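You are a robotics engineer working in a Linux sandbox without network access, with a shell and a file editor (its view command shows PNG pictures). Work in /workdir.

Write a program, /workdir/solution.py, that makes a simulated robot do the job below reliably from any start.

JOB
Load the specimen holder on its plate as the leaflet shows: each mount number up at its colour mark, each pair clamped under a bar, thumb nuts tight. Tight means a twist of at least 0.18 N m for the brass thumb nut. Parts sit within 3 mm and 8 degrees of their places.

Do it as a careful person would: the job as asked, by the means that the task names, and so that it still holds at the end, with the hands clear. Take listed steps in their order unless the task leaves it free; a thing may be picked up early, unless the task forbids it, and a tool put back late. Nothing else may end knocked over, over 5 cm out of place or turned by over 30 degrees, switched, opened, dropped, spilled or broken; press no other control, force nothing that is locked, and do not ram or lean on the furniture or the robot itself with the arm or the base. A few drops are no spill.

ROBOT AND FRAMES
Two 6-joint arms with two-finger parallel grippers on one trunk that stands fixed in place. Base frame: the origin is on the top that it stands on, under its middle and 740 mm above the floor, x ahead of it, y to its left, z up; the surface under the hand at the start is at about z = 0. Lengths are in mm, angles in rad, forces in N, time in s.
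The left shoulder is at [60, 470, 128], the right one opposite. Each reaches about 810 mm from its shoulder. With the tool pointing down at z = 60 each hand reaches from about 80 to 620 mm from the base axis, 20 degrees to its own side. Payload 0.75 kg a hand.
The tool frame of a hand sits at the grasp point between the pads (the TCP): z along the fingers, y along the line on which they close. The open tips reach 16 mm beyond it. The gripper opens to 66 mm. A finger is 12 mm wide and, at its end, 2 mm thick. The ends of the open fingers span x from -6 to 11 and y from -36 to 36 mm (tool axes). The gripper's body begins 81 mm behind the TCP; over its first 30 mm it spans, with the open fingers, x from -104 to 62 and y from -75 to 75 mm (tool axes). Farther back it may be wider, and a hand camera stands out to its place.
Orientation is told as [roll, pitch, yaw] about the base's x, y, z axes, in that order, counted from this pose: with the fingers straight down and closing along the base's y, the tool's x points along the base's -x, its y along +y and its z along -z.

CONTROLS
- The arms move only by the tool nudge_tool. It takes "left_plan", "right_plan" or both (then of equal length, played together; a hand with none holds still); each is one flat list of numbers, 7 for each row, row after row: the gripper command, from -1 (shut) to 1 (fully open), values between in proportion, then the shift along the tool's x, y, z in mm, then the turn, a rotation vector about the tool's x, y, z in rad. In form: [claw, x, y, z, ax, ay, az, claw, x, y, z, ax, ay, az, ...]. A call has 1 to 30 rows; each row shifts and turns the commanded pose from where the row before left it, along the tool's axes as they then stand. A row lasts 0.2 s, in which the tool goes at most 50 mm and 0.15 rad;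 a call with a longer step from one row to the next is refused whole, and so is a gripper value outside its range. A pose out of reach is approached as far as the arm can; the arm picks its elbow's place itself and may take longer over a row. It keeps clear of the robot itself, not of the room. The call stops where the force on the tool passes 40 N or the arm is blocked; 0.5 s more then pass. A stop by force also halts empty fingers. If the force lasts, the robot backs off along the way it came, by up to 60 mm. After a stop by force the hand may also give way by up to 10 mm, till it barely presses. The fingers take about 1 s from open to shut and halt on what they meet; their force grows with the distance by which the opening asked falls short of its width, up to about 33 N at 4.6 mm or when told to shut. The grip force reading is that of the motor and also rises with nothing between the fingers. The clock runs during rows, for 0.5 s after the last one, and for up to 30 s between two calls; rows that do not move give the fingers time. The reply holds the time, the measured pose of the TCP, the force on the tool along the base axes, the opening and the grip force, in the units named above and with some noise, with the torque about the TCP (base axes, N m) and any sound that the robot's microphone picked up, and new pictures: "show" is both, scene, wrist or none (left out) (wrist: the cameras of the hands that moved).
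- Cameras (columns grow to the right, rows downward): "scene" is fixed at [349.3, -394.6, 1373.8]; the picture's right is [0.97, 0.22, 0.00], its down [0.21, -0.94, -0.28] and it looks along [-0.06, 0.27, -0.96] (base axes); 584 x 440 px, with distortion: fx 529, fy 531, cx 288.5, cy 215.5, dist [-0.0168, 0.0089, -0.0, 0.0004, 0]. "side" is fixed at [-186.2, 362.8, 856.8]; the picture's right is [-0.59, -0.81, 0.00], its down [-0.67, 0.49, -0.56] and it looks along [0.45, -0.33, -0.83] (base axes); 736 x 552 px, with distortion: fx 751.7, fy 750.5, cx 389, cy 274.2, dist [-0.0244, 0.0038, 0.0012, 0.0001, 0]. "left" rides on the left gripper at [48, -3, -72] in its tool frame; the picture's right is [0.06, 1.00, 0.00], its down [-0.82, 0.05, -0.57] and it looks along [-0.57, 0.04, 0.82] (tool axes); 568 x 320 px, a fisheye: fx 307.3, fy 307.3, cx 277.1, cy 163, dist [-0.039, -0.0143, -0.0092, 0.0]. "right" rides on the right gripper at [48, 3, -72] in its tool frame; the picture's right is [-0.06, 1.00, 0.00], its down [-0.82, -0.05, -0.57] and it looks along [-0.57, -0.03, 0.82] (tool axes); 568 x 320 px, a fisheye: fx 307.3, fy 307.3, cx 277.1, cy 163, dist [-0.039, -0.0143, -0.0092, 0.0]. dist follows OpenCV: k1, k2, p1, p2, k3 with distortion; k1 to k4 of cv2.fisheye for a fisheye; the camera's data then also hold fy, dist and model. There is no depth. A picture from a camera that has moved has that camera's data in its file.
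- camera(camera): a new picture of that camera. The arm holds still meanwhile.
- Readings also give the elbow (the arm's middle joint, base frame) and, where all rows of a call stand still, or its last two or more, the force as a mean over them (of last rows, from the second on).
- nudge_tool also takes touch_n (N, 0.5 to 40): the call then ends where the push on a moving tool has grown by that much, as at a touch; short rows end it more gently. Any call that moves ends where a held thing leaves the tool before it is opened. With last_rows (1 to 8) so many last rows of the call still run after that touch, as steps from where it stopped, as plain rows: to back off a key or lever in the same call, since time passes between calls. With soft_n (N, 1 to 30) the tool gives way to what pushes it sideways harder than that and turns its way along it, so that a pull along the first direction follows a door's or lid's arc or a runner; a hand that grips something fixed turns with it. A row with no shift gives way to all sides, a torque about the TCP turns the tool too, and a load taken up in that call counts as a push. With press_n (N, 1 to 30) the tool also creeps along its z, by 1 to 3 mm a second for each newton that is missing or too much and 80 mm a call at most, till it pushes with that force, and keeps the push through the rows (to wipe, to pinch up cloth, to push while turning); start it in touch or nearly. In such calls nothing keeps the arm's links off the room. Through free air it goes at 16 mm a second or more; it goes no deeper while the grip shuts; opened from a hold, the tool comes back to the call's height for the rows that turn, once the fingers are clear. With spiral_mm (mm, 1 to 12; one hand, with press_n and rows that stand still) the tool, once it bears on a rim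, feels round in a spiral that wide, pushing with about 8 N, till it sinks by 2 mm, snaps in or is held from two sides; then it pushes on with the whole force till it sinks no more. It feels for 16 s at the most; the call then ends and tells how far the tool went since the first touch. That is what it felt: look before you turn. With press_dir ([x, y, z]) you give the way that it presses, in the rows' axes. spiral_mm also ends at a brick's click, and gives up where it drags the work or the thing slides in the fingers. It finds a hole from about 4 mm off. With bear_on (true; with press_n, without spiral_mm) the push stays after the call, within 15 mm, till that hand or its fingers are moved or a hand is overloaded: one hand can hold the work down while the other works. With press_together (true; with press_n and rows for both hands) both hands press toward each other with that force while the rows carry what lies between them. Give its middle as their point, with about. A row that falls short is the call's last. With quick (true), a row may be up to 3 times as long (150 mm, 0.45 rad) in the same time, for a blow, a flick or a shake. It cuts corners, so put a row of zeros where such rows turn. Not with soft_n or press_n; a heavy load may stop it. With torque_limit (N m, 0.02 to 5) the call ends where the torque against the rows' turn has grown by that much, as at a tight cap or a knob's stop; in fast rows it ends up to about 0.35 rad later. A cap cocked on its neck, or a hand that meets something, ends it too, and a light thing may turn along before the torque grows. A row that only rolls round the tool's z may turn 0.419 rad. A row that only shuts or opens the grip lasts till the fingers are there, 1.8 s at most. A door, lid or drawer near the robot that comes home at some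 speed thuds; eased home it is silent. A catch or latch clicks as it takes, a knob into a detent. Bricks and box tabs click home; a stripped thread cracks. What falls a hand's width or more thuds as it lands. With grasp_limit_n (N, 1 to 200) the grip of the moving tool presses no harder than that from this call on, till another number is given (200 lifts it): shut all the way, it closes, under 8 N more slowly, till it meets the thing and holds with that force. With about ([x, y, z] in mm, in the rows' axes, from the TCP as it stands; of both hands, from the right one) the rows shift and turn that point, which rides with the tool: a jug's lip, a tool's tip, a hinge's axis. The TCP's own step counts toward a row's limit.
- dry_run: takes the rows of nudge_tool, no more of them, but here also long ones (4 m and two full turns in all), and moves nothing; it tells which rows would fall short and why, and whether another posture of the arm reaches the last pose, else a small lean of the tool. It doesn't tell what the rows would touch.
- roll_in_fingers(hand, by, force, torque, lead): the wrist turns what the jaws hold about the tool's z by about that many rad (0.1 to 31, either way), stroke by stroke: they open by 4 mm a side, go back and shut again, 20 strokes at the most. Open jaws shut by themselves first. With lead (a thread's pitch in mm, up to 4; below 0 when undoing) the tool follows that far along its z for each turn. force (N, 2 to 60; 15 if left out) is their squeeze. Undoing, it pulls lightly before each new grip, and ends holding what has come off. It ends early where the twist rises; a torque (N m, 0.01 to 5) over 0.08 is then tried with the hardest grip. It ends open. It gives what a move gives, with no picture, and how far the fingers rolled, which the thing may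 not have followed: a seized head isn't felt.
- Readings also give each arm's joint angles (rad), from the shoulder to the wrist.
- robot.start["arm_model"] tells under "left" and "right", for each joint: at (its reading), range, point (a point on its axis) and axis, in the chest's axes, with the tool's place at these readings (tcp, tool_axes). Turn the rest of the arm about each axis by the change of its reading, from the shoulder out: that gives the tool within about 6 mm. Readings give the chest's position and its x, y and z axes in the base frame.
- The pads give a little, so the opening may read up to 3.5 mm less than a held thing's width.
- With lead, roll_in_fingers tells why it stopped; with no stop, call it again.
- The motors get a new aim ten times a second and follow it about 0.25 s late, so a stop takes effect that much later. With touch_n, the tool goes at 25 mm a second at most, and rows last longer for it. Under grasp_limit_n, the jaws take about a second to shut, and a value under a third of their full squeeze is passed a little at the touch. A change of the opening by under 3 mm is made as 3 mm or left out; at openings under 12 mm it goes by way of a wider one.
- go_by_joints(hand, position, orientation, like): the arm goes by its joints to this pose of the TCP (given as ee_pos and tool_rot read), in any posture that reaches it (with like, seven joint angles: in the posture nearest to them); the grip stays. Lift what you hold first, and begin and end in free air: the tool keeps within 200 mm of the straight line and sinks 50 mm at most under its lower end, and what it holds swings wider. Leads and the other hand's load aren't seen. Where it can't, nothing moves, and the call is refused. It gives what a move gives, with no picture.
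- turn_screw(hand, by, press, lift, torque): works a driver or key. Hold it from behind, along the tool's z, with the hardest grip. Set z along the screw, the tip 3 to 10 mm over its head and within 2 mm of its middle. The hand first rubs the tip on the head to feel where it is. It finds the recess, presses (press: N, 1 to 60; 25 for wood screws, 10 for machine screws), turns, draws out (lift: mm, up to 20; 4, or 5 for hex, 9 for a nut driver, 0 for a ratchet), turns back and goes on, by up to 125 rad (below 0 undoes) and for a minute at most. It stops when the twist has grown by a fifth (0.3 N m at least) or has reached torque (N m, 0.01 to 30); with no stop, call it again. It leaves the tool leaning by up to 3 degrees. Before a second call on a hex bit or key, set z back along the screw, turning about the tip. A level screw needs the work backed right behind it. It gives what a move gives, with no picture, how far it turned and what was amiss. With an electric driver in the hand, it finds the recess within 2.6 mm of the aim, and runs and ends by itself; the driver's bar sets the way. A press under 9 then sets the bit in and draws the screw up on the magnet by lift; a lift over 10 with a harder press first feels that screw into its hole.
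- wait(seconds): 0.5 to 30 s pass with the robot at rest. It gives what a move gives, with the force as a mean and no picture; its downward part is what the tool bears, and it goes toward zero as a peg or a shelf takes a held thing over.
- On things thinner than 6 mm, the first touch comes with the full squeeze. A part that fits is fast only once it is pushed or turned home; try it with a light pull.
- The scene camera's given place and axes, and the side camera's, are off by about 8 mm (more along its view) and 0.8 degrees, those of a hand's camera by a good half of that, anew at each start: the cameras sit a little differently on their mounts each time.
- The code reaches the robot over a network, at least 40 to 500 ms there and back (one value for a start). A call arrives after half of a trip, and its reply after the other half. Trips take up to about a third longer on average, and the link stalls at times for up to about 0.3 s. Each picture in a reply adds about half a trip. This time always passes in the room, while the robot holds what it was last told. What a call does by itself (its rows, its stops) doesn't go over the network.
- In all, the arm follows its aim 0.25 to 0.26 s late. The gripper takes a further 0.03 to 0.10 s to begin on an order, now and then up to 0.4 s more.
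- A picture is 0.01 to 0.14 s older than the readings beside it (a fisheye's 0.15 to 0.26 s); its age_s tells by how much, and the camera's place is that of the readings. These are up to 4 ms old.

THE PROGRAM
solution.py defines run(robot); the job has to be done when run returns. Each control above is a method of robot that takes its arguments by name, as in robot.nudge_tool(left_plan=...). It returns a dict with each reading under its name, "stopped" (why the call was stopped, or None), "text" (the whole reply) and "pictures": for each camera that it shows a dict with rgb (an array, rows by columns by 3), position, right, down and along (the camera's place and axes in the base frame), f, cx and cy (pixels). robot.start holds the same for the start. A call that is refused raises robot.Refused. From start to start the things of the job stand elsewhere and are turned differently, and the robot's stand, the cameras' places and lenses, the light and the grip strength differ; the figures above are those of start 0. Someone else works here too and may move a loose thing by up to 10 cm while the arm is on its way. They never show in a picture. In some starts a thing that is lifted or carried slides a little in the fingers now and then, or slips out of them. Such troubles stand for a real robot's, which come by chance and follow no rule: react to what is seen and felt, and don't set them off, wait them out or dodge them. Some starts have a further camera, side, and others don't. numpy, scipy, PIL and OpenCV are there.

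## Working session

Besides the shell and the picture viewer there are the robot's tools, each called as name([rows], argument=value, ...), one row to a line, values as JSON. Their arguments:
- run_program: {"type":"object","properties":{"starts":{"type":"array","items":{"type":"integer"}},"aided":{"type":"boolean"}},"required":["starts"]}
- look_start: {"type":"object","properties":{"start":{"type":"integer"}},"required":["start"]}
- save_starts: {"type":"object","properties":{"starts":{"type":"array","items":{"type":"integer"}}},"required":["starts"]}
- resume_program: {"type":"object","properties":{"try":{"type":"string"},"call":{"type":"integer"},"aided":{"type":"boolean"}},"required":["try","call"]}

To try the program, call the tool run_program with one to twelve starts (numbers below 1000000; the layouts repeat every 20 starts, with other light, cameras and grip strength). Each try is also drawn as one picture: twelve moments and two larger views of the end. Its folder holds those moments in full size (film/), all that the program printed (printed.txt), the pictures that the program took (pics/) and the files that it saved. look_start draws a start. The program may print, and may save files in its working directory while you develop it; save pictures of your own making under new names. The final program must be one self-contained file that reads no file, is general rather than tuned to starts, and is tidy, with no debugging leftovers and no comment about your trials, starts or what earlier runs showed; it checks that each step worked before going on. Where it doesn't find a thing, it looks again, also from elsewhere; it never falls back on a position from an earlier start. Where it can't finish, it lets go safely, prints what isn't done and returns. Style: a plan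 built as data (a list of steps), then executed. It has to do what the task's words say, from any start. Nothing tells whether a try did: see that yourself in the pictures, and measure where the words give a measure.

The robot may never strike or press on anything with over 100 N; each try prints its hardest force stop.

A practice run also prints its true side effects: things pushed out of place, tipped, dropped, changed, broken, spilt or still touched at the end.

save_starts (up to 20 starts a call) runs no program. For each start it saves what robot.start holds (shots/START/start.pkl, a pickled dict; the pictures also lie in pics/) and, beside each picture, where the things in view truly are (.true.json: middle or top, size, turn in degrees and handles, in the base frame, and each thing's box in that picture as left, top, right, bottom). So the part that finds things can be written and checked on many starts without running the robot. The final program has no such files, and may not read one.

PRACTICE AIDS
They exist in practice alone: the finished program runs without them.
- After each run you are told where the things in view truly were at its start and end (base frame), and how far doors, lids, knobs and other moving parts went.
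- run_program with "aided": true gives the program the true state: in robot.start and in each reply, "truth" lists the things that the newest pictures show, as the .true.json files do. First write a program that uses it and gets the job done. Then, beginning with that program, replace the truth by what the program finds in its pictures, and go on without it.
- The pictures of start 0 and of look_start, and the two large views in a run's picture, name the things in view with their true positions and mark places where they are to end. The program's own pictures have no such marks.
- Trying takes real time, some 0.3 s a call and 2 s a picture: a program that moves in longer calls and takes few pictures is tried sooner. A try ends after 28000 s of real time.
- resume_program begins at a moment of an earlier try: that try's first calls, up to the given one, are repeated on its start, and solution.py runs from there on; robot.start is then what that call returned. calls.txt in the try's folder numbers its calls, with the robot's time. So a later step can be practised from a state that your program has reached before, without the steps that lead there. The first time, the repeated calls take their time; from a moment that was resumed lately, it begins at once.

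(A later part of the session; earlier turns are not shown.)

```bash
cd /workdir && cat src/d_parts.py src/e_station.py
```

```text
# ---------------------------------------------------------------- finding the parts

# Tests on a colour's logarithms against the board's wood: red over green, blue over green, and brightness.
TINTS = {
    'red': lambda r, b, l: (r > 0.62) & (b > -0.6),
    'green': lambda r, b, l: (r < -0.35) & (b < np.minimum(0.4, -0.3 - r)),
    'black': lambda r, b, l: (abs(r + 0.25) < 0.2) & (b > 0.2) & (b < 0.9) & (l < 0.1) | (l < -2.1) & (abs(r) < 0.45),
    'brass': lambda r, b, l: (b < -0.52) & (r > -0.4) & (r < 0.8) & (l > -3.6) | (l > -0.3) & (r < -0.2) & (b < 0.25),
    'steel': lambda r, b, l: (abs(r + 0.3) < 0.25) & (b > 0.25) & (b < 0.9) & (l > -1.2),
}
STOCK = {('disc', 'steel'): 1, ('bar', 'black'): 3, ('mount', 'red'): 2, ('mount', 'green'): 2,
         ('mount', 'black'): 2, ('nut', 'brass'): 3}
LIKENESS = {'disc': 0.57, 'mount': 0.72, 'bar': 0.7, 'nut': 0.67}  # the least score of a true find
WOOD = np.array([(x, y, BOARD_TOP) for x in range(-112, 116, 8) for y in range(-392, 393, 8)])
LEAFLET = Thing('leaflet', Shape([box(40, 213, -20, 330, (40, 0))]), pose((127, 0, 0), rot(Y * 36 * DEG)))


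def in_sight(view, P, things, margin):
    shown = view.shows(P)
    for thing in things:
        shown[shown] = ~thing.hides(P[shown], view.eye, margin)
    return shown


def wood_colour(view, things):
    """The logarithm of the board's colour in this view, or None if it shows too little of it."""
    P = WOOD[(np.abs(WOOD[:, :2]).max(1) > PLATE_HALF + 12) & (np.linalg.norm(WOOD - view.eye, axis=1) < 350)]
    P = P[in_sight(view, P, [BOARD], -0.3) & in_sight(view, P, things, 3)]
    return np.median(np.log(view.sample(view.pixels(P[None]))[0] + 0.003), axis=0) if len(P) > 30 else None


def shades(view, P):
    """The colours at points, in the terms of TINTS."""
    red, green, blue = np.moveaxis(np.log(view.sample(view.pixels(P)) + 0.003) - view.wood, -1, 0)
    return np.array([red - green, blue - green, (red + green + blue) / 3])


def tinted(view, P, colour):
    """Which of the points (an array of rows of them) show that colour."""
    return TINTS[colour](*shades(view, P))


def inside(view, thing, others):
    """A row of points that show a thing, from just inside its edges."""
    return (thing.p + 0.78 * (edges_in(view, [thing], others)[:, :3] - thing.p))[None]


def has_colour(view, thing, others):
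    """Whether a thing shows its colour and, if it is the disc, its marks where they belong."""
    if thing.kind == 'disc':
        patch = np.array(list(itertools.product((-3, 0, 3), (-7, 0, 7), (DISC_TOP,))))
        shares = []
        for colour in ('red', 'green'):
            P = apply(thing.T @ flat(polar(60, MARKS[colour]), MARKS[colour]), patch)
            P = P[in_sight(view, P, others, 1) & in_sight(view, P, [thing], -0.3)]
            if len(P) > 3:
                shares.append(tinted(view, P[None], colour).mean())
        return bool(shares) and np.mean(shares) > 0.5
    P = inside(view, thing, others)
    least = 0.22 if thing.colour == 'brass' else 0.4  # a gleam may whiten most of a nut
    return P.size > 0 and tinted(view, P, thing.colour).mean() > least


def beside(view, E, mm):
    """Far points on the lines of sight that pass edge samples at that distance, on either side."""
    rays = E[:, :3] - view.eye
    aside = mm * unit(np.cross(rays, E[:, 3:]))
    return view.eye + 1.5 * np.vstack([rays + aside, rays - aside])


def stands_out(view, thing, others):
    """Whether a thing's colour ends at its outline."""
    P = beside(view, edges_in(view, [thing], others), 4)
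    P = P[in_sight(view, P, [thing, *others], 2)]
    if len(P) == 0:
        return True
    own = np.median(shades(view, inside(view, thing, others))[:, 0], axis=1)
    return np.all(np.abs(shades(view, P[None])[:, 0].T - own) < (0.22, 0.35, 0.9), axis=1).mean() < 0.3


def is_double(view, thing, others):
    """Whether a thing is only the likeness of another one of its colour that lies behind it."""
    P = view.eye + 1.5 * (inside(view, thing, others)[0] - view.eye)
    return np.any([t.hides(P, view.eye, 1) for t in others if t.colour == thing.colour], axis=0).mean() > 0.65


def exposure(view, thing, others):
    """The share of a thing's outline that the view shows."""
    return len(edges_in(view, [thing], others)) / len(thing.edges_from(view.eye))


def align(view, thing, others, trust, expected=None, reaches=(5, 4, 3)):
    """Moves a thing to where the view shows it and tells how well it fits there."""
    expected = thing.T if expected is None else expected
    fit(view, edges_in(view, [thing], others), thing, expected, trust, reaches)
    E, faint = edges_in(view, [thing], others), False
    if thing.colour == 'black':  # its edges hardly show against itself or other black things
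        dark = [t for t in (thing, *others) if t.colour == 'black']
        faint = np.any([t.hides(beside(view, E, 1), view.eye, 0) for t in dark], axis=0).reshape(2, -1).all(0)
    return fit(view, E, thing, expected, trust, (3, 2, 2), faint)


def slid(view, thing, pixels):
    """The thing's pose after a move at its own height by which its picture moves so far."""
    return shifted(thing.T, view.onto(view.pixels(thing.p) + pixels, thing.p[2]) - thing.p)


class Relief:
    """The heights of upright things on a grid over the bench; low and high allow for a cell of doubt sideways."""
    CELL, SIZE = 2.0, np.array([300, 560])
    GRID = np.dstack([CELL * (np.moveaxis(np.indices(SIZE), 0, -1) - SIZE / 2), np.zeros(SIZE)])

    def __init__(self, things, under=None):
        self.top = np.zeros(self.SIZE) if under is None else under.top.copy()
        for thing in things:
            (x0, y0), (x1, y1) = np.transpose(self.cells(thing.p + np.outer((-1, 1), [thing.shape.radius + 4] * 3)))
            top = self.top[x0:x1, y0:y1]
            top[:] = np.maximum(top, thing.top_under(self.GRID[x0:x1, y0:y1].reshape(-1, 3)).reshape(top.shape))
        self.low, self.high = cv2.erode(self.top, np.ones((3, 3))), cv2.dilate(self.top, np.ones((3, 3)))

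    def cells(self, P):
        return tuple(np.moveaxis(np.clip(np.round(P[..., :2] / self.CELL + self.SIZE / 2), 0, self.SIZE - 1).astype(int), -1, 0))

    def clearance(self, P):
        """How far a set of points (or each of several sets) is above the ground."""
        return np.min(P[..., 2] - self.low[self.cells(P)], axis=-1)

    def carries(self, P, centre, within):
        """Whether a set of points (or each of several sets) touches the ground on all sides of its centre."""
        touching = P[..., 2] - self.high[self.cells(P)] < within
        outward = (P - centre[..., None, :]) @ np.array([polar(1, a) for a in np.arange(8) * np.pi / 4]).T
        return np.all(np.any(touching[..., None] & (outward > -1), axis=-2), axis=-1)


BARE = Relief([BOARD, RACKS])


def squared(thing):
    """The thing's pose, turned the short way onto a side on which it can lie."""
    up = thing.T[2, :3]
    sides = {'disc': [Z], 'bar': [Z, -Z, Y, -Y]}.get(thing.kind, [Z, -Z, unit(up * (1, 1, 0))])
    side = thing.T[:3, :3] @ max(sides, key=lambda side: side @ up)
    return pose(thing.p, rot(unit(np.cross(side, Z)) * np.arccos(min(1, side[2]))) @ thing.T[:3, :3])


def lies_flat(thing):
    return np.linalg.norm(gap(squared(thing), thing.T)) < 2.5 * DEG


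FLAT = spread(np.array([6, 6, 0.25]), np.array([0.05, 0.05, 10]))
TILTED, FREE = spread(np.array([6, 6, 0.7]), 10), spread(np.array([6, 6, 5]), 10)


def rest_flat(view, thing, ground, others):
    """The fits of a thing that lies squarely on each level along the line of sight that would carry it."""
    thing = thing.at(squared(thing))
    body, pixel = thing.points - thing.p, view.pixels(thing.p)
    centres = np.array([view.onto(pixel, z - body[:, 2].min()) for z in range(0, 76, 3)])
    fits = []
    for level in np.unique(ground.low[ground.cells(centres[:, None] + body)].max(1)):
        there = thing.at(pose(view.onto(pixel, level - body[:, 2].min()), thing.T[:3, :3]))
        if ground.clearance(there.points) > -1 and ground.carries(there.points, there.p, 1.5):
            there.score = align(view, there, others, FLAT).quality
            fits += [there] * bool(ground.carries(there.points, there.p, 1.5))
    return fits


def rest_tilted(view, thing, ground, others):
    """The fit of a thing at its tilt, moved along the line of sight till the ground carries it, if it can."""
    shifts = np.array(sorted(range(-14, 15), key=abs))[:, None] * unit(thing.p - view.eye)
    P = thing.points + shifts[:, None]
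    carried = (ground.clearance(P) > -0.5) & ground.carries(P, thing.p + shifts, 2)
    thing = thing.at(shifted(thing.T, shifts[carried.argmax()]))
    thing.score = align(view, thing, others, TILTED).quality - (0.08 if carried.any() else 0.22)
    return thing


def rested(view, thing, ground, others):
    """A loose thing fitted to the view so that it rests on something, with the score of that fit."""
    fits = rest_flat(view, thing, ground, others) if lies_flat(thing) else []
    if not any(t.score > 0.82 for t in fits):
        free = thing.at(max(fits, key=lambda t: t.score, default=thing).T)
        align(view, free, others, FREE, reaches=(9, 7, 5, 4, 3) if thing.kind == 'disc' else (5, 4, 3))
        if np.linalg.norm(gap(squared(free), free.T)) < 15 * DEG:
            fits += rest_flat(view, free, ground, others)
        fits.append(rest_tilted(view, free, ground, others))
    return max(fits, key=lambda t: t.score)


def is_real(view, thing, ground, others, leniency):
    """Whether a fitted thing is more than a chance likeness."""
    print_behind = LEAFLET.hides(view.eye + 2 * (thing.p - view.eye)[None], view.eye, 0)[0]
    return (thing.score + leniency > LIKENESS[thing.kind] + 0.08 * print_behind and has_colour(view, thing, others)
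            and (thing.score > 0.8 or stands_out(view, thing, others))
            and min(ground.clearance(thing.points), LEAFLET.distance(thing.points).min()) > -3.5)


def is_sure(thing):
    return thing.score > LIKENESS[thing.kind] + 0.05 and not thing.doubted


def postures(kind):
    """The ways in which a part may lie, roughly: the usual ones, then the others."""
    def turned(step, tilts, axis=Y, period=360):
        return [rot(Z * a * DEG) @ rot(axis * t * DEG) for t in tilts for a in range(0, period, step)]
    return {'disc': [turned(6, [0])],
            'bar': [turned(10, [0], period=180), turned(10, [90], X, 180) + turned(12, [20, 40]) + turned(12, [40], X)],
            'mount': [[np.eye(3)], turned(30, [25, 55]) + turned(20, [90], period=180)],
            'nut': [[np.eye(3)], turned(30, [30, 60, 120, 150]) + turned(20, [90]) + [rot(Y * np.pi)]]}[kind]


def recognise(view, kind, colour, pixel, ground, others, leniency):
    """The part of that sort which the view shows near the pixel, or None."""
    found = []
    for rank, turns in enumerate(postures(kind)):
        tried = []
        for R in turns:
            thing = Thing(kind, SHAPES[kind], pose(view.onto(pixel, 25), R), colour)
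            for _ in range(2):
                thing.T = pose(view.onto(pixel, thing.p[2] - 0.7 * ground.clearance(thing.points)), R)
            span = int(4 + 0.55 * thing.shape.radius * view.f[0] / np.linalg.norm(thing.p - view.eye))
            E = edges_in(view, [thing])
            if len(E) > 25:
                score, shift = view.slide(E, min(span, 44))
                tried.append((score / len(E) ** 0.5, thing.at(slid(view, thing, shift))))
        for _, thing in sorted(tried, key=lambda t: -t[0])[:3 + 5 * rank]:
            thing = rested(view, thing, ground, others)
            whole = exposure(view, thing, []) > (0.7 if lies_flat(thing) or kind == 'disc' else 0.85)
            if (whole and exposure(view, thing, others) > 0.5 and is_real(view, thing, ground, others, leniency)
                    and not is_double(view, thing, others)):
                found.append(thing)
        if any(thing.score > LIKENESS[kind] + 0.1 for thing in found):
            break
    return max(found, key=lambda thing: thing.score, default=None)


def blobs(view, kind, colour, hiding):
    """Pixels at the middles of patches of that colour and about the size of that part, on the board and round it."""
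    size = {'disc': 100, 'bar': 22}.get(kind, 26)
    x, y = np.meshgrid(np.arange(-260, 230, 2.0), np.arange(-250, 251, 2.0) + np.clip(view.eye[1], -280, 280))
    P = np.dstack([x, y, np.full_like(x, 22)])
    near = np.hypot(x - view.eye[0], y - view.eye[1]) < 1.2 * (view.eye[2] - 22)
    near[near] = view.shows(P[near])
    near &= tinted(view, P, colour)
    near[near] = in_sight(view, P[near], hiding, 2)
    density, around = (cv2.GaussianBlur(near.astype(np.float32), (0, 0), size / k) for k in (7, 3))
    density -= 0.6 * around
    peaks = (density > 0.25) & (density >= cv2.dilate(density, np.ones((int(size / 2) | 1,) * 2)))
    patches, spots = cv2.connectedComponents(near.astype(np.uint8))[1], []
    for peak in np.argwhere(peaks)[np.argsort(-density[peaks])]:
        p, patch = P[tuple(peak)], P[patches == patches[tuple(peak)]]
        if kind == 'bar' and len(patch) < 500:
            p = patch.mean(0)
        if all(np.linalg.norm(p - other) > size / 2 for other in spots):
            spots.append(p)
    return [view.pixels(p) for p in spots[:10]]


# ---------------------------------------------------------------- the station

SIDES = {'left': 1, 'right': -1}
BENCH = Thing('bench', Shape([box(2000, 2000, -100, 0)]), np.eye(4))
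UNSEEN = Thing('unseen', Shape([box(2000, 2000, -100, BOARD_TOP + 22)]
                               + [box(2000, 1000, -100, 62, (0, side * 1415)) for side in (-1, 1)]), np.eye(4))

# Looks over an arm's own half of the board, from which it also learns its errors:
# x, y toward its own side, height, yaw toward its own side, lean (mm, degrees).
LESSONS = [(-30, 60, 190, 0, 0), (-30, 60, 160, -85, 0), (-60, 60, 110, -40, -18), (-40, 55, 130, 60, 15),
           (0, 200, 150, 90, 0), (0, 300, 150, 90, 0), (0, 390, 150, 90, 0), (-30, 330, 120, -20, -12)]


def gaze(p, height, yaw, lean=0.0, angle=24 * DEG):
    """The tool pose from which the hand's camera sees p, `height` beyond the grasp point, between the fingers."""
    return hand_pose(p, yaw, lean) @ pose(((72 + height) * np.tan(angle) - 48, 0, -height))


def find_board(picture):
    """Where the robot's base stands in the work's frame, by a fixed camera's picture, or None."""
    given = given_pose(picture)
    view = View(picture, shifted(given, -320 * X))
    wide = itertools.product((-60, 60), range(-240, 241, 120), range(-12, 13, 3))
    search_camera(view, [BOARD], [lambda T, s=s: flat((s[0], s[1], 0), s[2] * DEG) @ T for s in wide], 44)
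    close = itertools.product((-30, 0, 30), (-1.5, 0, 1.5))
    search_camera(view, [BOARD], [lambda T, s=s: flat(Z * s[0], s[1] * DEG) @ T for s in close], 10)
    match = locate_camera(view, [BOARD], [], spread(60, 3))
    if match.hits < 200:
        return None
    board = given @ inv(view.T)
    return inv(flat(board[:3, 3] * (1, 1, 0), yaw_of(board)))


def search_hand_camera(view, things, wide):
    """Finds a hand camera's pose from far off."""
    rolled = lambda shift, roll: lambda T: shifted(T, shift) @ flat((0, 0, 0), roll * DEG)
    places = (-25, 0, 25) if wide else (0,)
    search_camera(view, things, [rolled((x, y, z), roll) for x in places for y in places
                                 for z in (-16, 0, 16) for roll in range(-8, 9, 2)], 44)
    search_camera(view, things, [rolled((x, y, z), roll) for x in (-8, 0, 8) for y in (-8, 0, 8)
                                 for z in (-7, 0, 7) for roll in (-1.2, 0, 1.2)], 20)
    return locate_camera(view, things, [], spread(15, 5), (8, 6, 5, 4, 4))


class Station:
    """The arms, and what is known of the things on the bench."""

    def __init__(self, robot):
        self.robot, self.arms = robot, {side: Arm(robot, side) for side in SIDES}
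        self.loose, self.placed, self.wood, self.last_seen = [], [], {}, {}
        self.held = self.hold = None  # the part in a hand and its pose in the tool's frame
        self.busy = set(SIDES)
        self.in_view = []  # the loose parts that the last look showed
        self.leniency = 0.0  # toward poor likenesses; it grows when a search is in vain
        self.lost = None  # a part that has to be found again, where it was last

    # -- getting about

    def obstacles(self):
        mast = Thing('mast', Shape([cylinder(65, 0, 1500)]), self.arms['left'].base)
        return [BENCH, BOARD, RACKS, LEAFLET, mast] + self.placed + self.loose

    def room(self, P, without=None):
        """How near the points come to each obstacle."""
        return np.array([t.distance(P).min() for t in self.obstacles() if t is not without])

    def travel(self, arm, goal):
        """Takes the hand up, across and down to the goal, no higher than the things on the way ask for."""
        if self.busy - {arm.side}:
            self.park(self.arms[(self.busy - {arm.side}).pop()])
        self.busy.add(arm.side)
        self.cross(arm, goal)

    def cross(self, arm, goal):
        start, P = arm.tool, hand_points(max(arm.grip, arm.opening))
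        if self.held:
            P = np.vstack([P, apply(self.hold, self.held.shape.points)])
        far = np.linalg.norm(gap(goal, start)[:3])
        margin = 9 + min(9, far / 35)
        by_leaflet = min(margin, *(LEAFLET.distance(apply(T, P)).min() - 2 for T in (start, goal)))
        for height in range(50, 300, 6):
            up, down = arm.climb(start, height), arm.climb(goal, height)[::-1] + [goal]
            swept = np.vstack([apply(arm.tool_at(q), P) for q in arm.path(down[:1], 18, up[-1])])
            if (min(UNSEEN.distance(swept).min(), self.room(swept, LEAFLET).min()) > margin
                    and LEAFLET.distance(swept).min() > by_leaflet):
                break
        else:
            raise NoWay(f'the {arm.side} hand finds no free way')
        joints = arm.path(up, 14) + arm.path(down[:1], 35, up[-1]) + arm.path(down[1:], 14, down[0])
        arm.drive(joints, min(0.5 + far / 200, 1))
        log('  crossed', round(far), height, gap(arm.tool, goal)[:3])  #dev

    def park(self, arm):
        self.cross(arm, arm.base @ hand_pose((80, 270 * SIDES[arm.side], 220)))
        self.busy.discard(arm.side)

    def visit(self, arm, T):
        """Takes the empty hand to a pose to look from, if it can be there."""
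        P = apply(T, hand_points(OPEN))
        if arm.joints_for(T) is None or min(self.room(P).min(), UNSEEN.distance(P).min()) < 15:
            return False
        arm.grip = OPEN
        with suppress(NoWay):
            self.travel(arm, T)
            return True
        return False

    # -- looking

    def look(self, arm):
        """Takes a picture with a hand and brings all that it shows up to date."""
        view, others, self.in_view = arm.picture(), self.placed + self.loose, []
        if self.held:
            self.sight_held(arm, view)
            others = others + [self.held]
        if len(arm.sightings) < 3:
            match = search_hand_camera(view, [BOARD], wide=not arm.sightings)
        else:
            match = locate_camera(view, [BOARD], others, spread(2.5, 0.6), (7, 5, 4))
        predicted = arm.tool @ arm.mount
        log('  look', arm.side, match.hits, round(match.share, 2), gap(view.T, predicted)[:3], gap(view.T, predicted)[3:] / DEG)  #dev
        if match.share > 0.6 and match.hits > (40 if len(arm.sightings) >= 3 else 70):
            arm.learn(view, match)
        view.T = arm.tool @ arm.mount
        if self.held:
            self.held.T = arm.tool @ self.hold
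        wood = wood_colour(view, others)
        view.wood = self.wood[arm.side] = self.wood.get(arm.side) if wood is None else wood
        if len(arm.sightings) >= 3 and view.wood is not None:
            ground = Relief(self.placed, BARE)
            self.track(view, ground)
            self.detect(view, ground)
        return view

    def others(self, thing=None):
        return [t for t in self.placed + self.loose + [self.held] if t and t is not thing]

    def known(self, sort):
        return [t for t in self.others() if t.sort == sort]

    def track(self, view, ground):
        """Refits the loose parts in view, and forgets those that are no longer there."""
        for thing in list(self.loose):
            others = self.others(thing)
            shown = exposure(view, thing, others)
            if np.linalg.norm(thing.p - view.eye) > 260 or shown < (0.35 if thing.kind == 'disc' else 0.6):
                continue
            fitted, coloured = rested(view, thing, ground, others), has_colour(view, thing, others)
            real = is_real(view, fitted, ground, others, self.leniency + 0.08)
            if coloured and not (real and is_sure(fitted)):
                anew = recognise(view, *thing.sort, view.pixels(thing.p), ground, others, self.leniency)
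                if anew and (not real or anew.score > fitted.score + 0.04):
                    fitted, real = anew, True
            if real:
                thing.take_over(fitted)
                self.in_view.append(thing)
            elif shown > 0.75 and not (coloured and is_sure(thing)):
                log('   forget', thing.kind, thing.colour, thing.p, round(fitted.score, 2))  #dev
                self.forget(thing)
            else:
                thing.score -= 0.06

    def forget(self, thing):
        self.loose.remove(thing)
        self.last_seen[thing.sort] = thing.p

    def detect(self, view, ground):
        """Looks for parts of the sorts of which not all are surely known."""
        for sort, count in STOCK.items():
            if sum(t not in self.loose or is_sure(t) for t in self.known(sort)) >= count:
                continue
            explained = lambda: [t for t in self.others() if t.colour == sort[1] and (t not in self.loose or t in self.in_view)]
            for pixel in blobs(view, *sort, [LEAFLET] + explained()):
                if not any(t.hides(view.onto(pixel, 0)[None], view.eye, 0)[0] for t in explained() if t in self.loose):
                    sure = [t for t in self.others() if t not in self.loose or t in self.in_view and is_sure(t)]
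                    self.note(recognise(view, *sort, pixel, ground, sure, self.leniency))
            for thing in sorted(self.known(sort), key=lambda t: (t in self.loose, t.doubted, -t.score))[count:]:
                self.loose.remove(thing)

    def note(self, thing):
        """Takes in a new find, in the place of any poorer ones that it overlaps."""
        merit = lambda t: np.inf if t not in self.loose + [thing] else t.score - LIKENESS[t.kind] + (t.kind == 'disc')
        rivals = [t for t in self.others() if thing and t.distance(thing.points).min() < -3.5]
        if thing and all(merit(t) < merit(thing) for t in rivals):
            log('   found', *thing.sort, thing.p, round(tilt_of(thing.T) / DEG), round(thing.score, 2))  #dev
            same = next((t for t in rivals if t.sort == thing.sort), thing)
            same.take_over(thing)
            self.loose = [t for t in self.loose if t not in rivals] + [same]
            self.in_view.append(same)

    def sight_held(self, arm, view):
        """Measures how the held part sits between the fingers."""
        expected = arm.tool @ self.hold
        fits = []
        for slip in (0, 1):
            trust = spread(np.array([0.8, 0.5, 0.4 + 3 * slip]), np.array([1, 1.5 + 5 * slip, 1.5]), arm.tool[:3, :3])
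            thing = self.held.at(expected)
            if slip:
                thing.T = slid(view, thing, view.slide(edges_in(view, [thing]), 24)[1])
            thing.score = align(view, thing, [], trust, expected).quality - 0.06 * slip
            fits.append(thing)
        best = max(fits, key=lambda t: t.score)
        log('   loose', gap(inv(arm.tool) @ fits[1].T, self.hold)[:3], gap(inv(arm.tool) @ fits[1].T, self.hold)[3:] / DEG, true_gap(self.held.at(expected), arm.tool))  #dev
        log('   held', [round(t.score, 2) for t in fits], gap(inv(arm.tool) @ best.T, self.hold)[:3], gap(inv(arm.tool) @ best.T, self.hold)[3:] / DEG, 'at', (inv(arm.tool) @ best.T)[:3, 3])  #dev
        if best.score > 0.5:
            self.hold = inv(arm.tool) @ best.T
        self.held.T = arm.tool @ self.hold

    def get_bearings(self):
        """Finds the board, and lets each arm look over its half of it."""
        base = None
        for picture in (self.robot.start['pictures'].get(name) for name in ('scene', 'side')):
            base = find_board(picture) if base is None and picture else base
        if base is None:
            raise Trouble('the work board is not to be seen')
        for arm in self.arms.values():
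            arm.base = arm.rough_base = base
        for side, arm in self.arms.items():
            for x, y, height, yaw, lean in LESSONS:
                if self.visit(arm, gaze((x, y * SIDES[side], 20), height, yaw * SIDES[side] * DEG, lean * DEG)):
                    if len(arm.finger_sightings) < 2:
                        arm.sight_fingers()
                    self.look(arm)
            if len(arm.sightings) < 4 or not arm.finger_sightings:
                raise Trouble(f'the {side} hand cannot get its bearings')

    def search(self, near, found):
        """Looks round, from near a point outward, till found() holds."""
        grid = [np.array([x, y, 20.0]) for x in (-150, -50, 50) for y in range(-450, 451, 90)]
        grid.sort(key=lambda p: np.linalg.norm(p - near))
        looks = [(near, 110, yaw) for yaw in (0, 90, -90)] + [(p, 150, yaw) for yaw in (0, 90, -90) for p in grid]
        for p, height, yaw in looks:
            if found():
                return
            for arm in sorted(self.arms.values(), key=lambda arm: -p[1] * SIDES[arm.side] - 80 * (arm.side in self.busy)):
                if self.visit(arm, gaze(p, height, yaw * SIDES[arm.side] * DEG)):
                    self.look(arm)
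                    break
        if not found():
            self.leniency = min(self.leniency + 0.05, 0.1)
            raise Trouble('it is not to be seen')

    def find(self, sort):
        """The loose parts of a sort; if one was lost, or none is surely known, the hands first look for it."""
        loose = lambda: [t for t in self.known(sort) if t in self.loose]
        if self.lost:
            lost, self.lost = self.lost, None
            self.search(lost.p * (1, 1, 0) + 20 * Z, lambda: len(self.known(lost.sort)) == STOCK[lost.sort])
        self.search(self.last_seen.get(sort, 20 * Z), lambda: not all(t.doubted for t in loose()))
        return loose()
```

```bash
cd /workdir && sed -n 1,270p src/f_job.py
```

```text
# ---------------------------------------------------------------- handling

@dataclass(frozen=True)
class Handling:
    width: float  # between the pads
    grip: float  # how far over its origin it is gripped
    foot: float  # how far under its origin it ends
    entry: float  # how far it slides into its seat
    grips: int  # degrees between the ways to grip it
    turns: int  # degrees between the ways it fits its seat
    leans: tuple = (0, -12, 12, -20, 20)  # of the fingers against its axis, as it goes in
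    makeshifts: tuple = ()  # how far along its x and z the grip may be moved where the usual one has no room


HANDLING = {'disc': Handling(24, 24.5, 0, 16, 15, 360),
            'mount': Handling(30, 6.5, 11, 9, 15, 15, makeshifts=((0, -6.5), (0, -13))),
            'bar': Handling(16, 1.5, 5, 17, 180, 180, makeshifts=((-9, 0), (9, 0), (-17, 0), (17, 0), (-24, 0), (24, 0))),
            'nut': Handling(26, 2, 7.5, 7, 15, 15, (0,))}
PAD = np.array([0.5, 0, 11.5])  # the spot between the pads that comes to the gripped spot
STRAIGHT = {kind: inv(hand_pose(Z * how.grip) @ pose(-PAD)) for kind, how in HANDLING.items()}  # plain holds
ON_AXIS, MID_PAD = np.array([0, 0, 11.5]), np.array([2.2, 0, 11])  # such spots to spin a nut, and to twist it hard
HOVER = pose((10, 0, -32))  # from where the hand looks at what it is about to take
TIPS = sorted(range(-30, 31, 6), key=abs) + [-90, 90, -80, 80, -100, 100]  # degrees from upright to leave a part at
SWING = 2.8  # how far the wrist rolls either way to turn a nut
PITCH, STARTED = 1.0, 5.2  # the thread's, and how far over its seat a nut is after its first turn
SEATED, FIRM, TIGHT = 0.08, 0.13, 0.18  # twists of a nut, N m


@dataclass(frozen=True, eq=False)
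class Step:
    """What is to be done with a part of a sort at a seat on the board (the disc) or on the disc (all others)."""
    name: str
    action: str
    sort: tuple
    seat: np.ndarray


PLAN = [Step('disc onto the pins', 'put', ('disc', 'steel'), pose(Z * PLATE_TOP))]
PLAN += [Step(f'{c} mount {i + 1} into its pocket', 'put', ('mount', c), pose(p + Z * (LEDGE + 11)))
         for c in MARKS for i, p in enumerate(POCKETS[c])]
PLAN += [Step(f'bar over the {c} pair', 'put', ('bar', 'black'), flat(p + Z * (LEDGE + 27), MARKS[c] + np.pi / 2))
         for c, p in STUDS.items()]
PLAN += [Step(f'nut {what} over the {c} pair', action, ('nut', 'brass'), pose(p + Z * (LEDGE + 39.5)))
         for c, p in STUDS.items() for action, what in (('put', 'onto the stud'), ('tighten', 'tight'))]


def is_askew(hold):
    return tilt_of(hold) < 159 * DEG


class Job(Station):

    def __init__(self, robot):
        super().__init__(robot)
        self.done = {}  # the names of the steps that are done, with their parts

    # -- choosing how to move a part

    def strain(self, arm, T, opening, without, spare=0, wrist=0.0):
        """How awkward it is for the hand to take or leave a part at this pose; infinite if it cannot.

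        With spare, room is kept for the part to sit in the fingers a little other than planned.
        """
        stretch = max(arm.stretch(T), arm.stretch(shifted(T, Z * 45)))
        if T[2, 2] > -0.6 or stretch > 0.99 - 0.015 * spare:
            return np.inf
        P = apply(T, hand_points(opening))
        room = self.room(P, without)
        q = arm.joints_for(T, 0.99) if room.min() > 1.2 * spare - 0.2 else None
        if q is None or not (arm.reaches(shifted(T, Z * 65), q) and arm.reaches(T @ HOVER, q)):
            return np.inf
        by_leaflet = LEAFLET.distance(np.vstack([P, apply(T @ HOVER, hand_points(opening))])).min()
        if by_leaflet < 4 or abs(q[3]) > 1.3 or q[4] < 0.6:
            return np.inf
        overhang = np.sum((np.abs(P[:, 1]) > BOARD_HALF[1] + 10) & (P[:, 2] < 65))
        crowding = np.sum(np.maximum(0, 7 - room) ** 2) + 0.3 * max(0, 22 - by_leaflet) ** 2 + 0.1 * overhang
        bending = 2 * (arm.links.roll_sense * q[5] - wrist) ** 2 + 20 * q[3] ** 2 + 200 * max(0, 0.9 - q[4]) ** 2
        return crowding + bending + 30 * (1 + T[2, 2]) + 800 * max(0, stretch - 0.94)

    def grasps(self, arm, part):
        """The ways for an arm to take a part, the best first: strain, tool pose in the part's frame, lean to its axis."""
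        how, ways, upright = HANDLING[part.kind], [], tilt_of(part.T) < 9 * DEG
        grips = [(x, z, shallow) for shallow in (0, 2, 4) for x, z in ((0, 0), *how.makeshifts) if not (upright and z)]
        for lean, turn in itertools.product(how.leans if upright else range(-180, 180, 10), range(0, 360, how.grips)):
            for x, z, shallow in grips:
                grasp = hand_pose((x, 0, how.grip + z), turn * DEG, lean * DEG) @ pose(-PAD - Z * shallow)
                T = part.T @ grasp
                if abs(T[2, 1]) > 0.5 or T[2, 2] > -0.6 or arm.stretch(T) > 1:
                    break
                strain = self.strain(arm, T, how.width + 12, part, 1)
                if strain < np.inf:
                    ways.append((strain + 100 * T[2, 1] ** 2 + 3 * abs(lean) + 4 * abs(x) + 40 * shallow, grasp, lean))
                    break
        return sorted(ways, key=lambda way: way[0])

    def placing(self, arm, part, hold, seat, period, tips=(0,), **terms):
        """The least strain of leaving a part at a seat, and the part's pose for it in the seat's frame.

        It may be turned by any multiple of the period, and tipped about the closing line by one of the given angles:
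        so little that it falls upright or, as a last resort, onto its side and facing so that it can be taken anew.
        """
        best, how = (np.inf, None), HANDLING[part.kind]
        for tip in tips:
            tipped, lying = part.at(pose(R=rot(hold[1, :3] * tip * DEG))), abs(tip) > 45
            tipped.T[2, 3] = -how.foot - tipped.points[:, 2].min()
            risk = 3 * abs(wrap(tip, 90)) + 300 * lying
            if risk < best[0] and apply(tipped.T @ inv(hold), hand_points(how.width))[:, 2].min() > -how.foot - 3:
                for turn in range(0, 360, period):
                    offset = flat((0, 0, 0), turn * DEG) @ tipped.T
                    strain = risk + self.strain(arm, seat @ offset @ inv(hold), how.width + 8, part, **terms)
                    if lying and strain < best[0]:
                        strain += self.slant(arm, part, seat @ offset)
                    best = min(best, (strain, offset), key=lambda b: b[0])
        return best

    def slant(self, arm, part, T):
        """The strain of taking a part that lies on its side at T, with the hand leaning toward its top."""
        top = np.arctan2(T[1, 2], T[0, 2])
        hands = [hand_pose(T[:3, 3], top + turn, lean * DEG) @ pose(-PAD) for turn, lean in ((0, 40), (np.pi, -40))]
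        return min(self.strain(arm, hand, HANDLING[part.kind].width + 12, part) for hand in hands)

    def free_spots(self, part):
        """Upright poses at which a part may be left for the while, the nearest first."""
        foot, things = HANDLING[part.kind].foot, [t for t in self.loose if t is not part]
        spots = [flat((x, y, BOARD_TOP + foot), np.pi / 2)
                 for x in (-111, -65, -20, 25, 70) for y in range(-360, 81, 20) if x < -100 or y < -120]
        spots = [T for T in spots + [flat((0, 195, RACK_TOP + foot))] * (part.kind == 'disc')
                 if BARE.clearance(part.at(T).points) > -1 and BARE.carries(part.at(T).points, T[:3, 3], 1)
                 and all(t.distance(part.at(T).points).min() > (8 if part.kind == 'disc' else 22) for t in things)]
        return sorted(spots, key=lambda T: np.linalg.norm(T[:3, 3] - part.p))

    def stopover(self, arm, part, hold, takers=(), bound=np.inf):
        """The least strain of leaving a part where one of the takers reaches it, and the spot, if that is under the bound."""
        best, askew, tried = (bound, None), is_askew(hold), 0
        for spot in self.free_spots(part):
            stretch = min((other.stretch(shifted(hand_pose(spot[:3, 3]), Z * 60)) for other in takers if not askew), default=0)
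            cost = np.linalg.norm(spot[:3, 3] - part.p) / 12 + 900 * max(0, stretch - 0.93)
            by_edge = spot[0, 3] < -100 or spot[1, 3] < -345
            if stretch < 0.97 and cost < best[0] and not (askew and by_edge) and tried < 4:
                cost += self.leaving(arm, part, hold, spot, spare=1)[0]
                best, tried = min(best, (cost, spot), key=lambda b: b[0]), tried + (cost < np.inf)
        return best

    def leaving(self, arm, part, hold, spot, **terms):
        """As placing, for a spot on the board; there the finger tips may touch down first."""
        tips = TIPS if is_askew(hold) else (0,)
        return self.placing(arm, part, hold, shifted(spot, 3 * Z), HANDLING[part.kind].grips, tips, **terms)

    def takers(self, part, seat):
        """The arms that can put an upright part into a seat."""
        how = HANDLING[part.kind]
        return [arm for arm in self.arms.values()
                if self.placing(arm, part, STRAIGHT[part.kind], seat, min(how.turns, how.grips), spare=1)[0] < np.inf]

    def choose(self, parts, seat):
        """The part, arm and grasp to go on with, and a spot on the way if it cannot go straight to its seat; or None."""
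        how = HANDLING[parts[0].kind]
        ways = []
        for part, arm in itertools.product(parts, self.arms.values()):
            grasps = self.grasps(arm, part)
            if how.turns == how.grips == 15:  # round: its turn in the hand does not matter at the seat
                grasps = {lean: (strain, grasp, lean) for strain, grasp, lean in reversed(grasps)}.values()
            extra = 100 * max(0, 0.7 - part.score) + 500 * part.doubted + 5 * (arm.side not in self.busy)
            ways += [(strain + extra, part, arm, grasp, lean) for strain, grasp, lean in grasps]
        ways.sort(key=lambda way: way[0])
        best, choice = np.inf, None
        for strain, part, arm, grasp, lean in ways:
            if strain < best and abs(lean) <= max(how.leans):
                strain += self.placing(arm, part, inv(grasp), seat, how.turns, spare=1)[0]
                if strain < best:
                    best, choice = strain, (part, arm, grasp, None)
        takers = [] if choice else self.takers(parts[0], seat)
        for strain, part, arm, grasp, lean in ways * bool(takers):
            if strain < best:
                cost, spot = self.stopover(arm, part, inv(grasp), takers, best - strain)
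                if spot is not None:
                    best, choice = strain + cost, (part, arm, grasp, spot)
        return choice

    # -- taking and leaving

    def pick(self, arm, part, grasp):
        """Takes a part, unless a close look shows it other than it seemed."""
        how, seemed = HANDLING[part.kind], part.T
        for attempt in range(2):
            arm.grip = how.width + 12
            self.travel(arm, seemed @ grasp @ HOVER)
            self.look(arm)
            if attempt or part in self.in_view or part not in self.loose:
                break
            self.search(part.p, lambda: part in self.in_view or part not in self.loose)
        change, T = gap(part.T, seemed), part.T @ grasp
        log(' pick', part.kind, part.colour, part.p, round(part.score, 2), 'change', change[:3], change[3:] / DEG, truth(part))  #dev
        if (part not in self.loose or np.linalg.norm(change[:3]) > 8 or np.linalg.norm(change[3:]) > 10 * DEG
                or self.strain(arm, T, arm.grip, part) == np.inf):
            return False
        arm.move(T @ pose(-Z * 18), T @ pose(-Z * 4), pace=10)
        arm.settle(T, 1.3)
        log('   at', gap(T, arm.tool)[:3])  #dev
        arm.set_grip(0)
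        log('   gripped', arm.opening, arm.reply[arm.side + '_grasp_force'])  #dev
        self.forget(part)
        if not -5 < arm.opening - how.width < 2:
            raise Trouble('the fingers did not close on it')
        self.held, self.hold = part, inv(arm.tool) @ part.T
        self.hold[1, 3] -= apply(self.hold, Z * how.grip)[1]
        return True

    def carry(self, arm, T):
        """Takes the held part to a pose and looks from there."""
        self.travel(arm, T @ inv(self.hold))
        self.check_grip(arm)
        return self.look(arm)

    def check_grip(self, arm):
        if arm.opening < HANDLING[self.held.kind].width - 6:
            self.lost, self.held = self.held.at(arm.tool @ self.hold), None
            raise Trouble('it slipped out of the fingers')

    def let_go(self, arm, kind):
        """Opens the fingers as far as there is room, and draws the hand back."""
        width = HANDLING[kind].width
        roomy = self.room(apply(arm.tool, hand_points(width + 12))).min() > 1.5
        arm.set_grip(width + (12 if roomy else 7))
        arm.retreat()

    def set_down(self, arm, spot):
        """Leaves the held part at a free spot."""
        part = self.held
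        for attempt in range(2):
            offset = self.leaving(arm, part, self.hold, spot)[1]
            if offset is None or any(t.distance(part.at(spot).points).min() < 6 for t in self.loose):
                raise Trouble('there is no room to put it down')
            if attempt == 0:
                self.carry(arm, shifted(spot @ offset, Z * 22))
        for height in (8, 3, -1.5):
            lag = self.lower(arm, spot @ offset, height, 0.5 * (height > 0))
            self.check_grip(arm)
            if lag > 6:
                raise Trouble('something is in the way')
        part.T = arm.tool @ self.hold
        log(' set down', part.p, round(tilt_of(part.T) / DEG), truth(part))  #dev
        part.T = squared(part)
        part.T, self.held = shifted(part.T, -Z * BARE.clearance(part.points)), None
        self.loose.append(part)
        self.let_go(arm, part.kind)
        self.look(arm)

    def fetch(self, step):
        """Gets a part for this step into a hand that can put it in its seat."""
        for leg in range(10):
            parts, seat = self.find(step.sort), self.host().T @ step.seat
            choice = self.choose(parts, seat)
            if choice is None:
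                for part in parts:
                    part.doubted = True
                break
            part, arm, grasp, spot = choice
            log('choose', arm.side, part.p, round(tilt_of(part.T) / DEG), 'hand', round(180 - tilt_of(part.T @ grasp) / DEG), 'lean', round(180 - tilt_of(grasp) / DEG), spot is not None and spot[:3, 3])  #dev
            if self.pick(arm, part, grasp):
                if spot is None:
                    return arm
                self.set_down(arm, spot)
        raise Trouble('it cannot be got hold of')

    # -- putting parts in

    def host(self):
```

```bash
cd /workdir && sed -n 271,520p src/f_job.py
```

```text
        """What the next part goes onto."""
        return self.placed[0] if self.placed else BOARD

    def sight_host(self, view):
        """The pose of what the next part goes onto, as this view shows it."""
        seen = self.host().at(self.host().T)
        match = align(view, seen, self.others(self.host()), spread(1.5, np.array([0.4, 0.4, 1])))
        log('   host', match.hits, round(match.share, 2), gap(seen.T, self.host().T)[:3], gap(seen.T, self.host().T)[3:] / DEG)  #dev
        return seen.T if match.share > 0.5 and match.hits > 40 else self.host().T

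    def line_up(self, arm, step):
        """Brings the held part close over its seat, and tells where that is."""
        part, how = self.held, HANDLING[self.held.kind]
        seat = self.host().T @ step.seat
        offset = self.placing(arm, part, self.hold, seat, how.turns, wrist=-SWING * (part.kind == 'nut'))[1]
        if offset is None:
            raise Trouble('the hand has no room at its seat')
        above = max(how.entry + 12, PLATE_TOP + STUD_TOP + 16 + how.foot - seat[2, 3] if self.placed else 0)
        view = self.carry(arm, shifted(seat @ offset, Z * above))
        for attempt in range(3):
            goal = self.sight_host(view) @ step.seat @ offset
            if np.linalg.norm(self.miss(arm, goal)[:2]) < 3 and self.miss(arm, goal)[2] < how.entry + 15:
                break
            arm.settle(shifted(goal, Z * self.miss(arm, goal)[2]) @ inv(self.hold), 2.5)
            arm.move(shifted(goal, Z * (how.entry + 11)) @ inv(self.hold), pace=10)
            view = self.look(arm)
        return goal

    def miss(self, arm, goal):
        return gap(arm.tool @ self.hold, goal)

    def lower(self, arm, goal, height, trust=0.0):
        """Takes the held part to that height over the goal, and tells by how much it stays higher."""
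        arm.move(shifted(goal, Z * height) @ inv(self.hold), pace=5, trust=trust)
        log('   lower', height, self.miss(arm, goal)[:3], self.miss(arm, goal)[3:] / DEG, arm.reply[arm.side + '_ft_force'])  #dev
        return self.miss(arm, goal)[2] - height

    def approach(self, arm, goal):
        """Lowers the held part to just over the mouth of its seat, in steps that each correct the one before."""
        entry = HANDLING[self.held.kind].entry
        for height in (8, 5.5, 3.5, 2.5, 2):
            self.lower(arm, goal, entry + height, 0.5)
            if height < 4 and np.linalg.norm(self.miss(arm, goal)[:2]) < 0.8:
                break

    def slide_in(self, arm, goal):
        """Slides the held part into its seat, with a wiggle where it catches, and tells if it got home."""
        entry = HANDLING[self.held.kind].entry
        for height in (entry - 5, -4):
            lag = self.lower(arm, goal, height)
            for radius in (2, 3.5, 5):
                if lag < (3 if height > 0 else 5.5):
                    break
                arm.wiggle(radius)
                lag = self.miss(arm, goal)[2] - height
                log('   wiggled', radius, self.miss(arm, goal)[:3], arm.reply[arm.side + '_ft_force'])  #dev
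            if lag > (3.5 if height > 0 else 6.5):
                return False
        return True

    def start_thread(self, arm, goal):
        """Sets the held nut on its stud and turns it, and tells if the thread drew it down."""
        self.lower(arm, goal, HANDLING['nut'].entry - 2.5)
        before = self.miss(arm, goal)[2]
        arm.roll(SWING)
        miss = self.miss(arm, goal)
        log('   first', before, miss[:3], arm.reply[arm.side + '_ft_force'], arm.twist, truth(self.held))  #dev
        if before - miss[2] > 0.5 and np.linalg.norm(miss[:2]) < 2.5:
            return True
        arm.roll(-SWING)
        return False

    def put(self, step):
        """Gets a part and puts it into its seat."""
        arm = self.fetch(step)
        kind = self.held.kind
        for attempt in range(4):
            goal = self.line_up(arm, step)
            self.approach(arm, goal)
            if self.start_thread(arm, goal) if kind == 'nut' else self.slide_in(arm, goal):
                break
            arm.move(shifted(arm.tool, Z * (HANDLING[kind].entry + 14 - self.miss(arm, goal)[2])), pace=8)
        else:
            raise Trouble('it does not go into its seat')
        part = self.held
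        part.T, self.held = self.host().T @ shifted(step.seat, Z * STARTED * (kind == 'nut')), None
        self.placed.append(part)
        self.let_go(arm, kind)
        if not self.confirm(arm, part):
            self.placed.remove(part)
            self.lost = part
            raise Trouble('it is not at its place')
        return part

    def sits(self, view, part):
        """Where the view shows a placed part, if that is at its place."""
        others = self.others(part)
        there = part.T if part.kind == 'disc' else self.sight_host(view) @ inv(self.host().T) @ part.T
        seen = part.at(there)
        match = align(view, seen, others, spread(2, np.array([2, 2, 5])))
        off = gap(seen.T, there)
        log(' sits', part.kind, match.hits, round(match.quality, 2), off[:3], off[3:] / DEG, truth(part))  #dev
        if (match.quality > 0.5 and np.linalg.norm(off[:2]) < 2.5 and abs(off[2]) < 4.5
                and np.linalg.norm(off[3:]) < 6.5 * DEG and has_colour(view, seen, others)):
            return seen.T

    def confirm(self, arm, part):
        """Whether a placed part is at its place, by looks from other sides if need be."""
        for yaw in (None, 0, -90, 90):
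            if yaw is None or self.visit(arm, gaze(part.p, 70, yaw * DEG)):
                seen = self.sits(self.look(arm), part)
                if seen is not None:
                    part.T = flat((*seen[:2, 3], PLATE_TOP), yaw_of(seen)) if part.kind == 'disc' else part.T
                    return True
        return False

    # -- tightening

    def regrip(self, arm, nut, spot):
        """Opens the fingers round a nut on its stud, winds the wrist back and takes the nut again at a spot of the pads."""
        how = HANDLING['nut']
        arm.set_grip(how.width + 9)
        around = lambda spot: hand_pose(nut + Z * how.grip, yaw_of(arm.tool) + np.pi) @ pose(-spot)
        if np.linalg.norm(gap(around(ON_AXIS), arm.tool)[:2]) > 3:
            arm.move(around(ON_AXIS), pace=8)
        arm.roll(-SWING)
        T = around(spot)
        arm.move(T, pace=8)
        arm.settle(T, 1.3)
        log('   regrip', gap(arm.tool, T)[:3])  #dev
        arm.set_grip(0)
        if not -4 < arm.opening - how.width < 2:
            raise Trouble('the fingers did not close on the nut')

    def run_down(self, arm, free):
        """Turns the gripped nut as far as the wrist goes, and tells if it came to a stop before that.

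        The twists of the nut running free are gathered in free, as the wrist's own friction.
        """
        twist = 0.0
        for _ in range(60):
            arm.roll(min(arm.wrist + (0.1 if twist > SEATED else 0.41), SWING))
            twist = arm.twist - np.median(free)
            free += [arm.twist] * bool(twist < SEATED)
            if twist > FIRM or arm.wrist > SWING - 0.1:
                log('   run down', round(arm.wrist, 2), round(twist, 2), round(np.median(free), 3), arm.reply[arm.side + '_ft_force'], arm.opening, arm.reply[arm.side + '_grasp_force'])  #dev
                return twist > FIRM
        raise Trouble('the wrist does not turn')

    def wrench(self, arm, friction):
        """Twists the gripped nut till the twist grows no more or the pads wander, and tells the most it was."""
        twists, start = [], arm.tool
        while len(twists) < 12 and np.linalg.norm(gap(arm.tool, start)[:2]) < 2.5:
            arm.roll(arm.wrist + (0.08 if twists else 0.18))
            twists.append(arm.twist - friction)
            if max(twists) > FIRM and np.argmax(twists) < len(twists) - 2:
                break
        log('   wrench', np.array(twists), gap(arm.tool, start)[:3] @ arm.tool[:3, :3], arm.reply[arm.side + '_ft_force'], arm.opening)  #dev
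        return max(twists)

    def tighten(self, step):
        """Turns a nut down stroke by stroke, and then takes it anew and twists it till it has often enough been tight."""
        seat = self.host().T @ step.seat
        nut = min(self.placed, key=lambda part: np.linalg.norm(part.p - seat[:3, 3]))
        ways = [(*self.placing(arm, nut, STRAIGHT['nut'], seat, 15, wrist=-SWING), arm) for arm in self.arms.values()]
        _, offset, arm = min(ways, key=lambda way: way[0] + 20 * (way[2].side not in self.busy))
        if offset is None:
            raise Trouble('the hand has no room at the nut')
        arm.grip = HANDLING['nut'].width + 9
        self.travel(arm, shifted(nut.T @ offset, 32 * Z) @ inv(STRAIGHT['nut']))
        there = (self.sight_host(self.look(arm)) @ step.seat)[:3, 3]
        arm.settle(shifted(arm.tool, (there - apply(arm.tool, PAD)) * (1, 1, 0)), 2)
        free, peaks, seated = [0.03], [], False
        for _ in range(22):
            self.regrip(arm, there + Z * (nut.p[2] - seat[2, 3]), MID_PAD if seated else ON_AXIS)
            if seated:
                peaks.append(self.wrench(arm, np.median(free)))
                seated = max(peaks[-2:]) > FIRM
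            else:
                seated = self.run_down(arm, free)
            log('     ', round(nut.p[2] - seat[2, 3], 1), truth(nut))  #dev
            nut.T = shifted(nut.T, -Z * min(PITCH * (arm.wrist + SWING) / (2 * np.pi), nut.p[2] - seat[2, 3]))
            if sum(peak > TIGHT + 0.03 for peak in peaks) > 2 or sum(peak > FIRM for peak in peaks) > 7:
                break
        self.let_go(arm, 'nut')
        if max(peaks, default=0) < TIGHT:
            raise Trouble('the nut does not get tight')
        nut.T = seat
        if not self.confirm(arm, nut):
            raise Trouble('the nut is not down on its bar')
        return nut

    # -- the whole job

    def recover(self):
        """Frees the hand after trouble: it draws back, and puts down what it still holds."""
        for arm in [self.arms[side] for side in self.busy]:
            arm.back_off(arm.grip if self.held or arm.opening < 5 else min(OPEN, arm.opening + 9))
            for attempt in range(3):
                if self.held:
                    with suppress(Trouble):
                        self.check_grip(arm)
                        self.held.T = arm.tool @ self.hold
                        spot = self.stopover(arm, self.held, self.hold)[1]
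                        if spot is not None:
                            self.set_down(arm, spot)
            if self.held:
                self.abandon(arm)

    def abandon(self, arm):
        """Lowers the held part onto whatever is under it, and leaves it there."""
        part, self.held = self.held, None
        with suppress(Trouble):
            for _ in range(60):
                goal = shifted(arm.tool, -4 * Z)
                arm.move(goal, trust=0)
                if arm.tool[2, 3] > goal[2, 3] + 3:
                    break
        self.lost = part.at(arm.tool @ self.hold)
        arm.back_off(HANDLING[part.kind].width + 9)

    def to_do(self):
        return [step for step in PLAN if step.name not in self.done]

    def run(self):
        failures = Counter()
        try:
            self.get_bearings()
            while self.to_do() and failures[self.to_do()[0]] < 4:
                step = self.to_do()[0]
                log('STEP', step.name); mark(self)  #dev
                try:
                    self.done[step.name] = getattr(self, step.action)(step)
                except Trouble as trouble:
                    print(f'{step.name}: {trouble}')
                    log('TROUBLE', trouble, self.lost and (self.lost.p, truth(self.lost)))  #dev
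                    failures[step] += 1
                    self.recover()
        except Trouble as trouble:
            print(trouble)
        for side in sorted(self.busy):
            with suppress(Trouble):
                self.park(self.arms[side])
        for step in self.to_do():
            print('Not done:', step.name)


def run(robot):
    Job(robot).run()
```

```bash
cd /workdir && mv exp/now.py exp/flip.py; cat dv.py; cat ed.py; cat lg.sh; cat pics.py; ls runs | tail -40; df -h . | tail -1
```

```text
"""Rebuilds the view and known things of a recorded look."""
from u1 import *
from rec import fill
import functools
@functools.cache
def load(run): return pickle.load(open(f'runs/{run}/log.pkl','rb')),pickle.load(open(f'runs/{run}/looks.pkl','rb'))
def mk(ts):
    return [Thing(k,SHAPES[k],T,c,s) for k,c,T,s in ts]
def get(run,n):
    log,looks=load(run); n=max(k for k in looks if k<=n); L=looks[n]
    r=fill('runs/'+run,next(r for _,_,r in log[1:] if r.get('n')==n))
    v=View(r['pictures'][L['side']],L['T']); v.wood=L['wood']; v.L=L; v.n=n
    for s in(-1,1): v.cover(apply(L['tool'],finger_outline(s,L['opening'])))
    return v,mk(L['loose']),mk(L['placed']),mk(L['held'])
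def before(run,n):
    looks=load(run)[1]; L=looks[max(k for k in looks if k<n)]; return mk(L['loose']),mk(L['placed'])
def logs(v,P):
    r,g,b=np.moveaxis(np.log(v.sample(v.pixels(P[None]))[0]+0.003)-v.wood,-1,0); return np.c_[r-g,b-g,(r+g+b)/3]
def truths(run,n):
    log=load(run)[0]; y0={1:65,16:65,13:15}.get(int(run.split('start')[-1].split('_')[0])%20,-35)
    r=next(r for _,_,r in log[1:] if r.get('n')==n)
    return [(t['name'],np.array(t['centre'])-(320,y0,0),t['yaw'],t['tilt']) for t in r.get('truth',[]) if 'yaw' in t]
class Fake:
    def __init__(s,start): s.start=start
def job_at(run,n,key=None):
    job=Job(Fake(load(run)[0][0][2]))
    if key: looks=load(run)[1]; restore(job,looks[max(k for k in looks if k<=n)][key])
    else: restore(job,pickle.load(open(f'runs/{run}/snaps.pkl','rb'))[n])
    DEV['echo']=True
    return job
def sub(path, a, b, n=1):
    s=open(path).read(); assert s.count(a)>=1, (path,a); assert n!=1 or s.count(a)==1,(path,a,s.count(a)); open(path,'w').write(s.replace(a,b))
def between(path, a, b, new):
    s=open(path).read(); i=s.index(a); j=s.index(b,i) if b else len(s); open(path,'w').write(s[:i]+new+s[j:])
A,B,C,D,E,F=['/workdir/src/'+n for n in ('a_geom.py','b_view.py','c_arm.py','d_parts.py','e_station.py','f_job.py')]
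#!/bin/bash
# lg.sh RUN FROM TO : log lines between two call numbers
awk -v a=$2 -v b=$3 '{n=substr($1,2)+0; if ($1 !~ /^\[/ || (n>=a && n<=b)) print}' runs/$1/out.txt | grep '^\[' | cut -c1-${4:-170} | sed 's/array//g; s/  */ /g'
import sys, cv2
from rec import files
from mont import montage
run="runs/"+sys.argv[1]; F=files(run); ims=[]
for n in map(int,sys.argv[3:]):
    n=max(k for k in F if k<=n); i=cv2.imread(F[n]); cv2.putText(i,str(n),(3,14),0,.5,(0,255,255),1); ims.append(i)
montage(ims,int(sys.argv[2]),'v/m.png')
015_start1
016_start1
017_start1
018_start1
019_start0
019_start1
019_start10
019_start2
019_start4
019_start5
019_start6
019_start7
019_start8
019_start9
020_start2
021_start2
022_start11
022_start12
022_start13
022_start14
022_start15
022_start16
022_start17
022_start18
022_start19
022_start3
023_start14
024_start14
024_start15
024_start16
024_start3
025_start12
025_start13
025_start16
025_start17
025_start19
026_start17
027_start17
028_start17
029_start17
/dev/vda        252G  3.8G   78G   5% /
```

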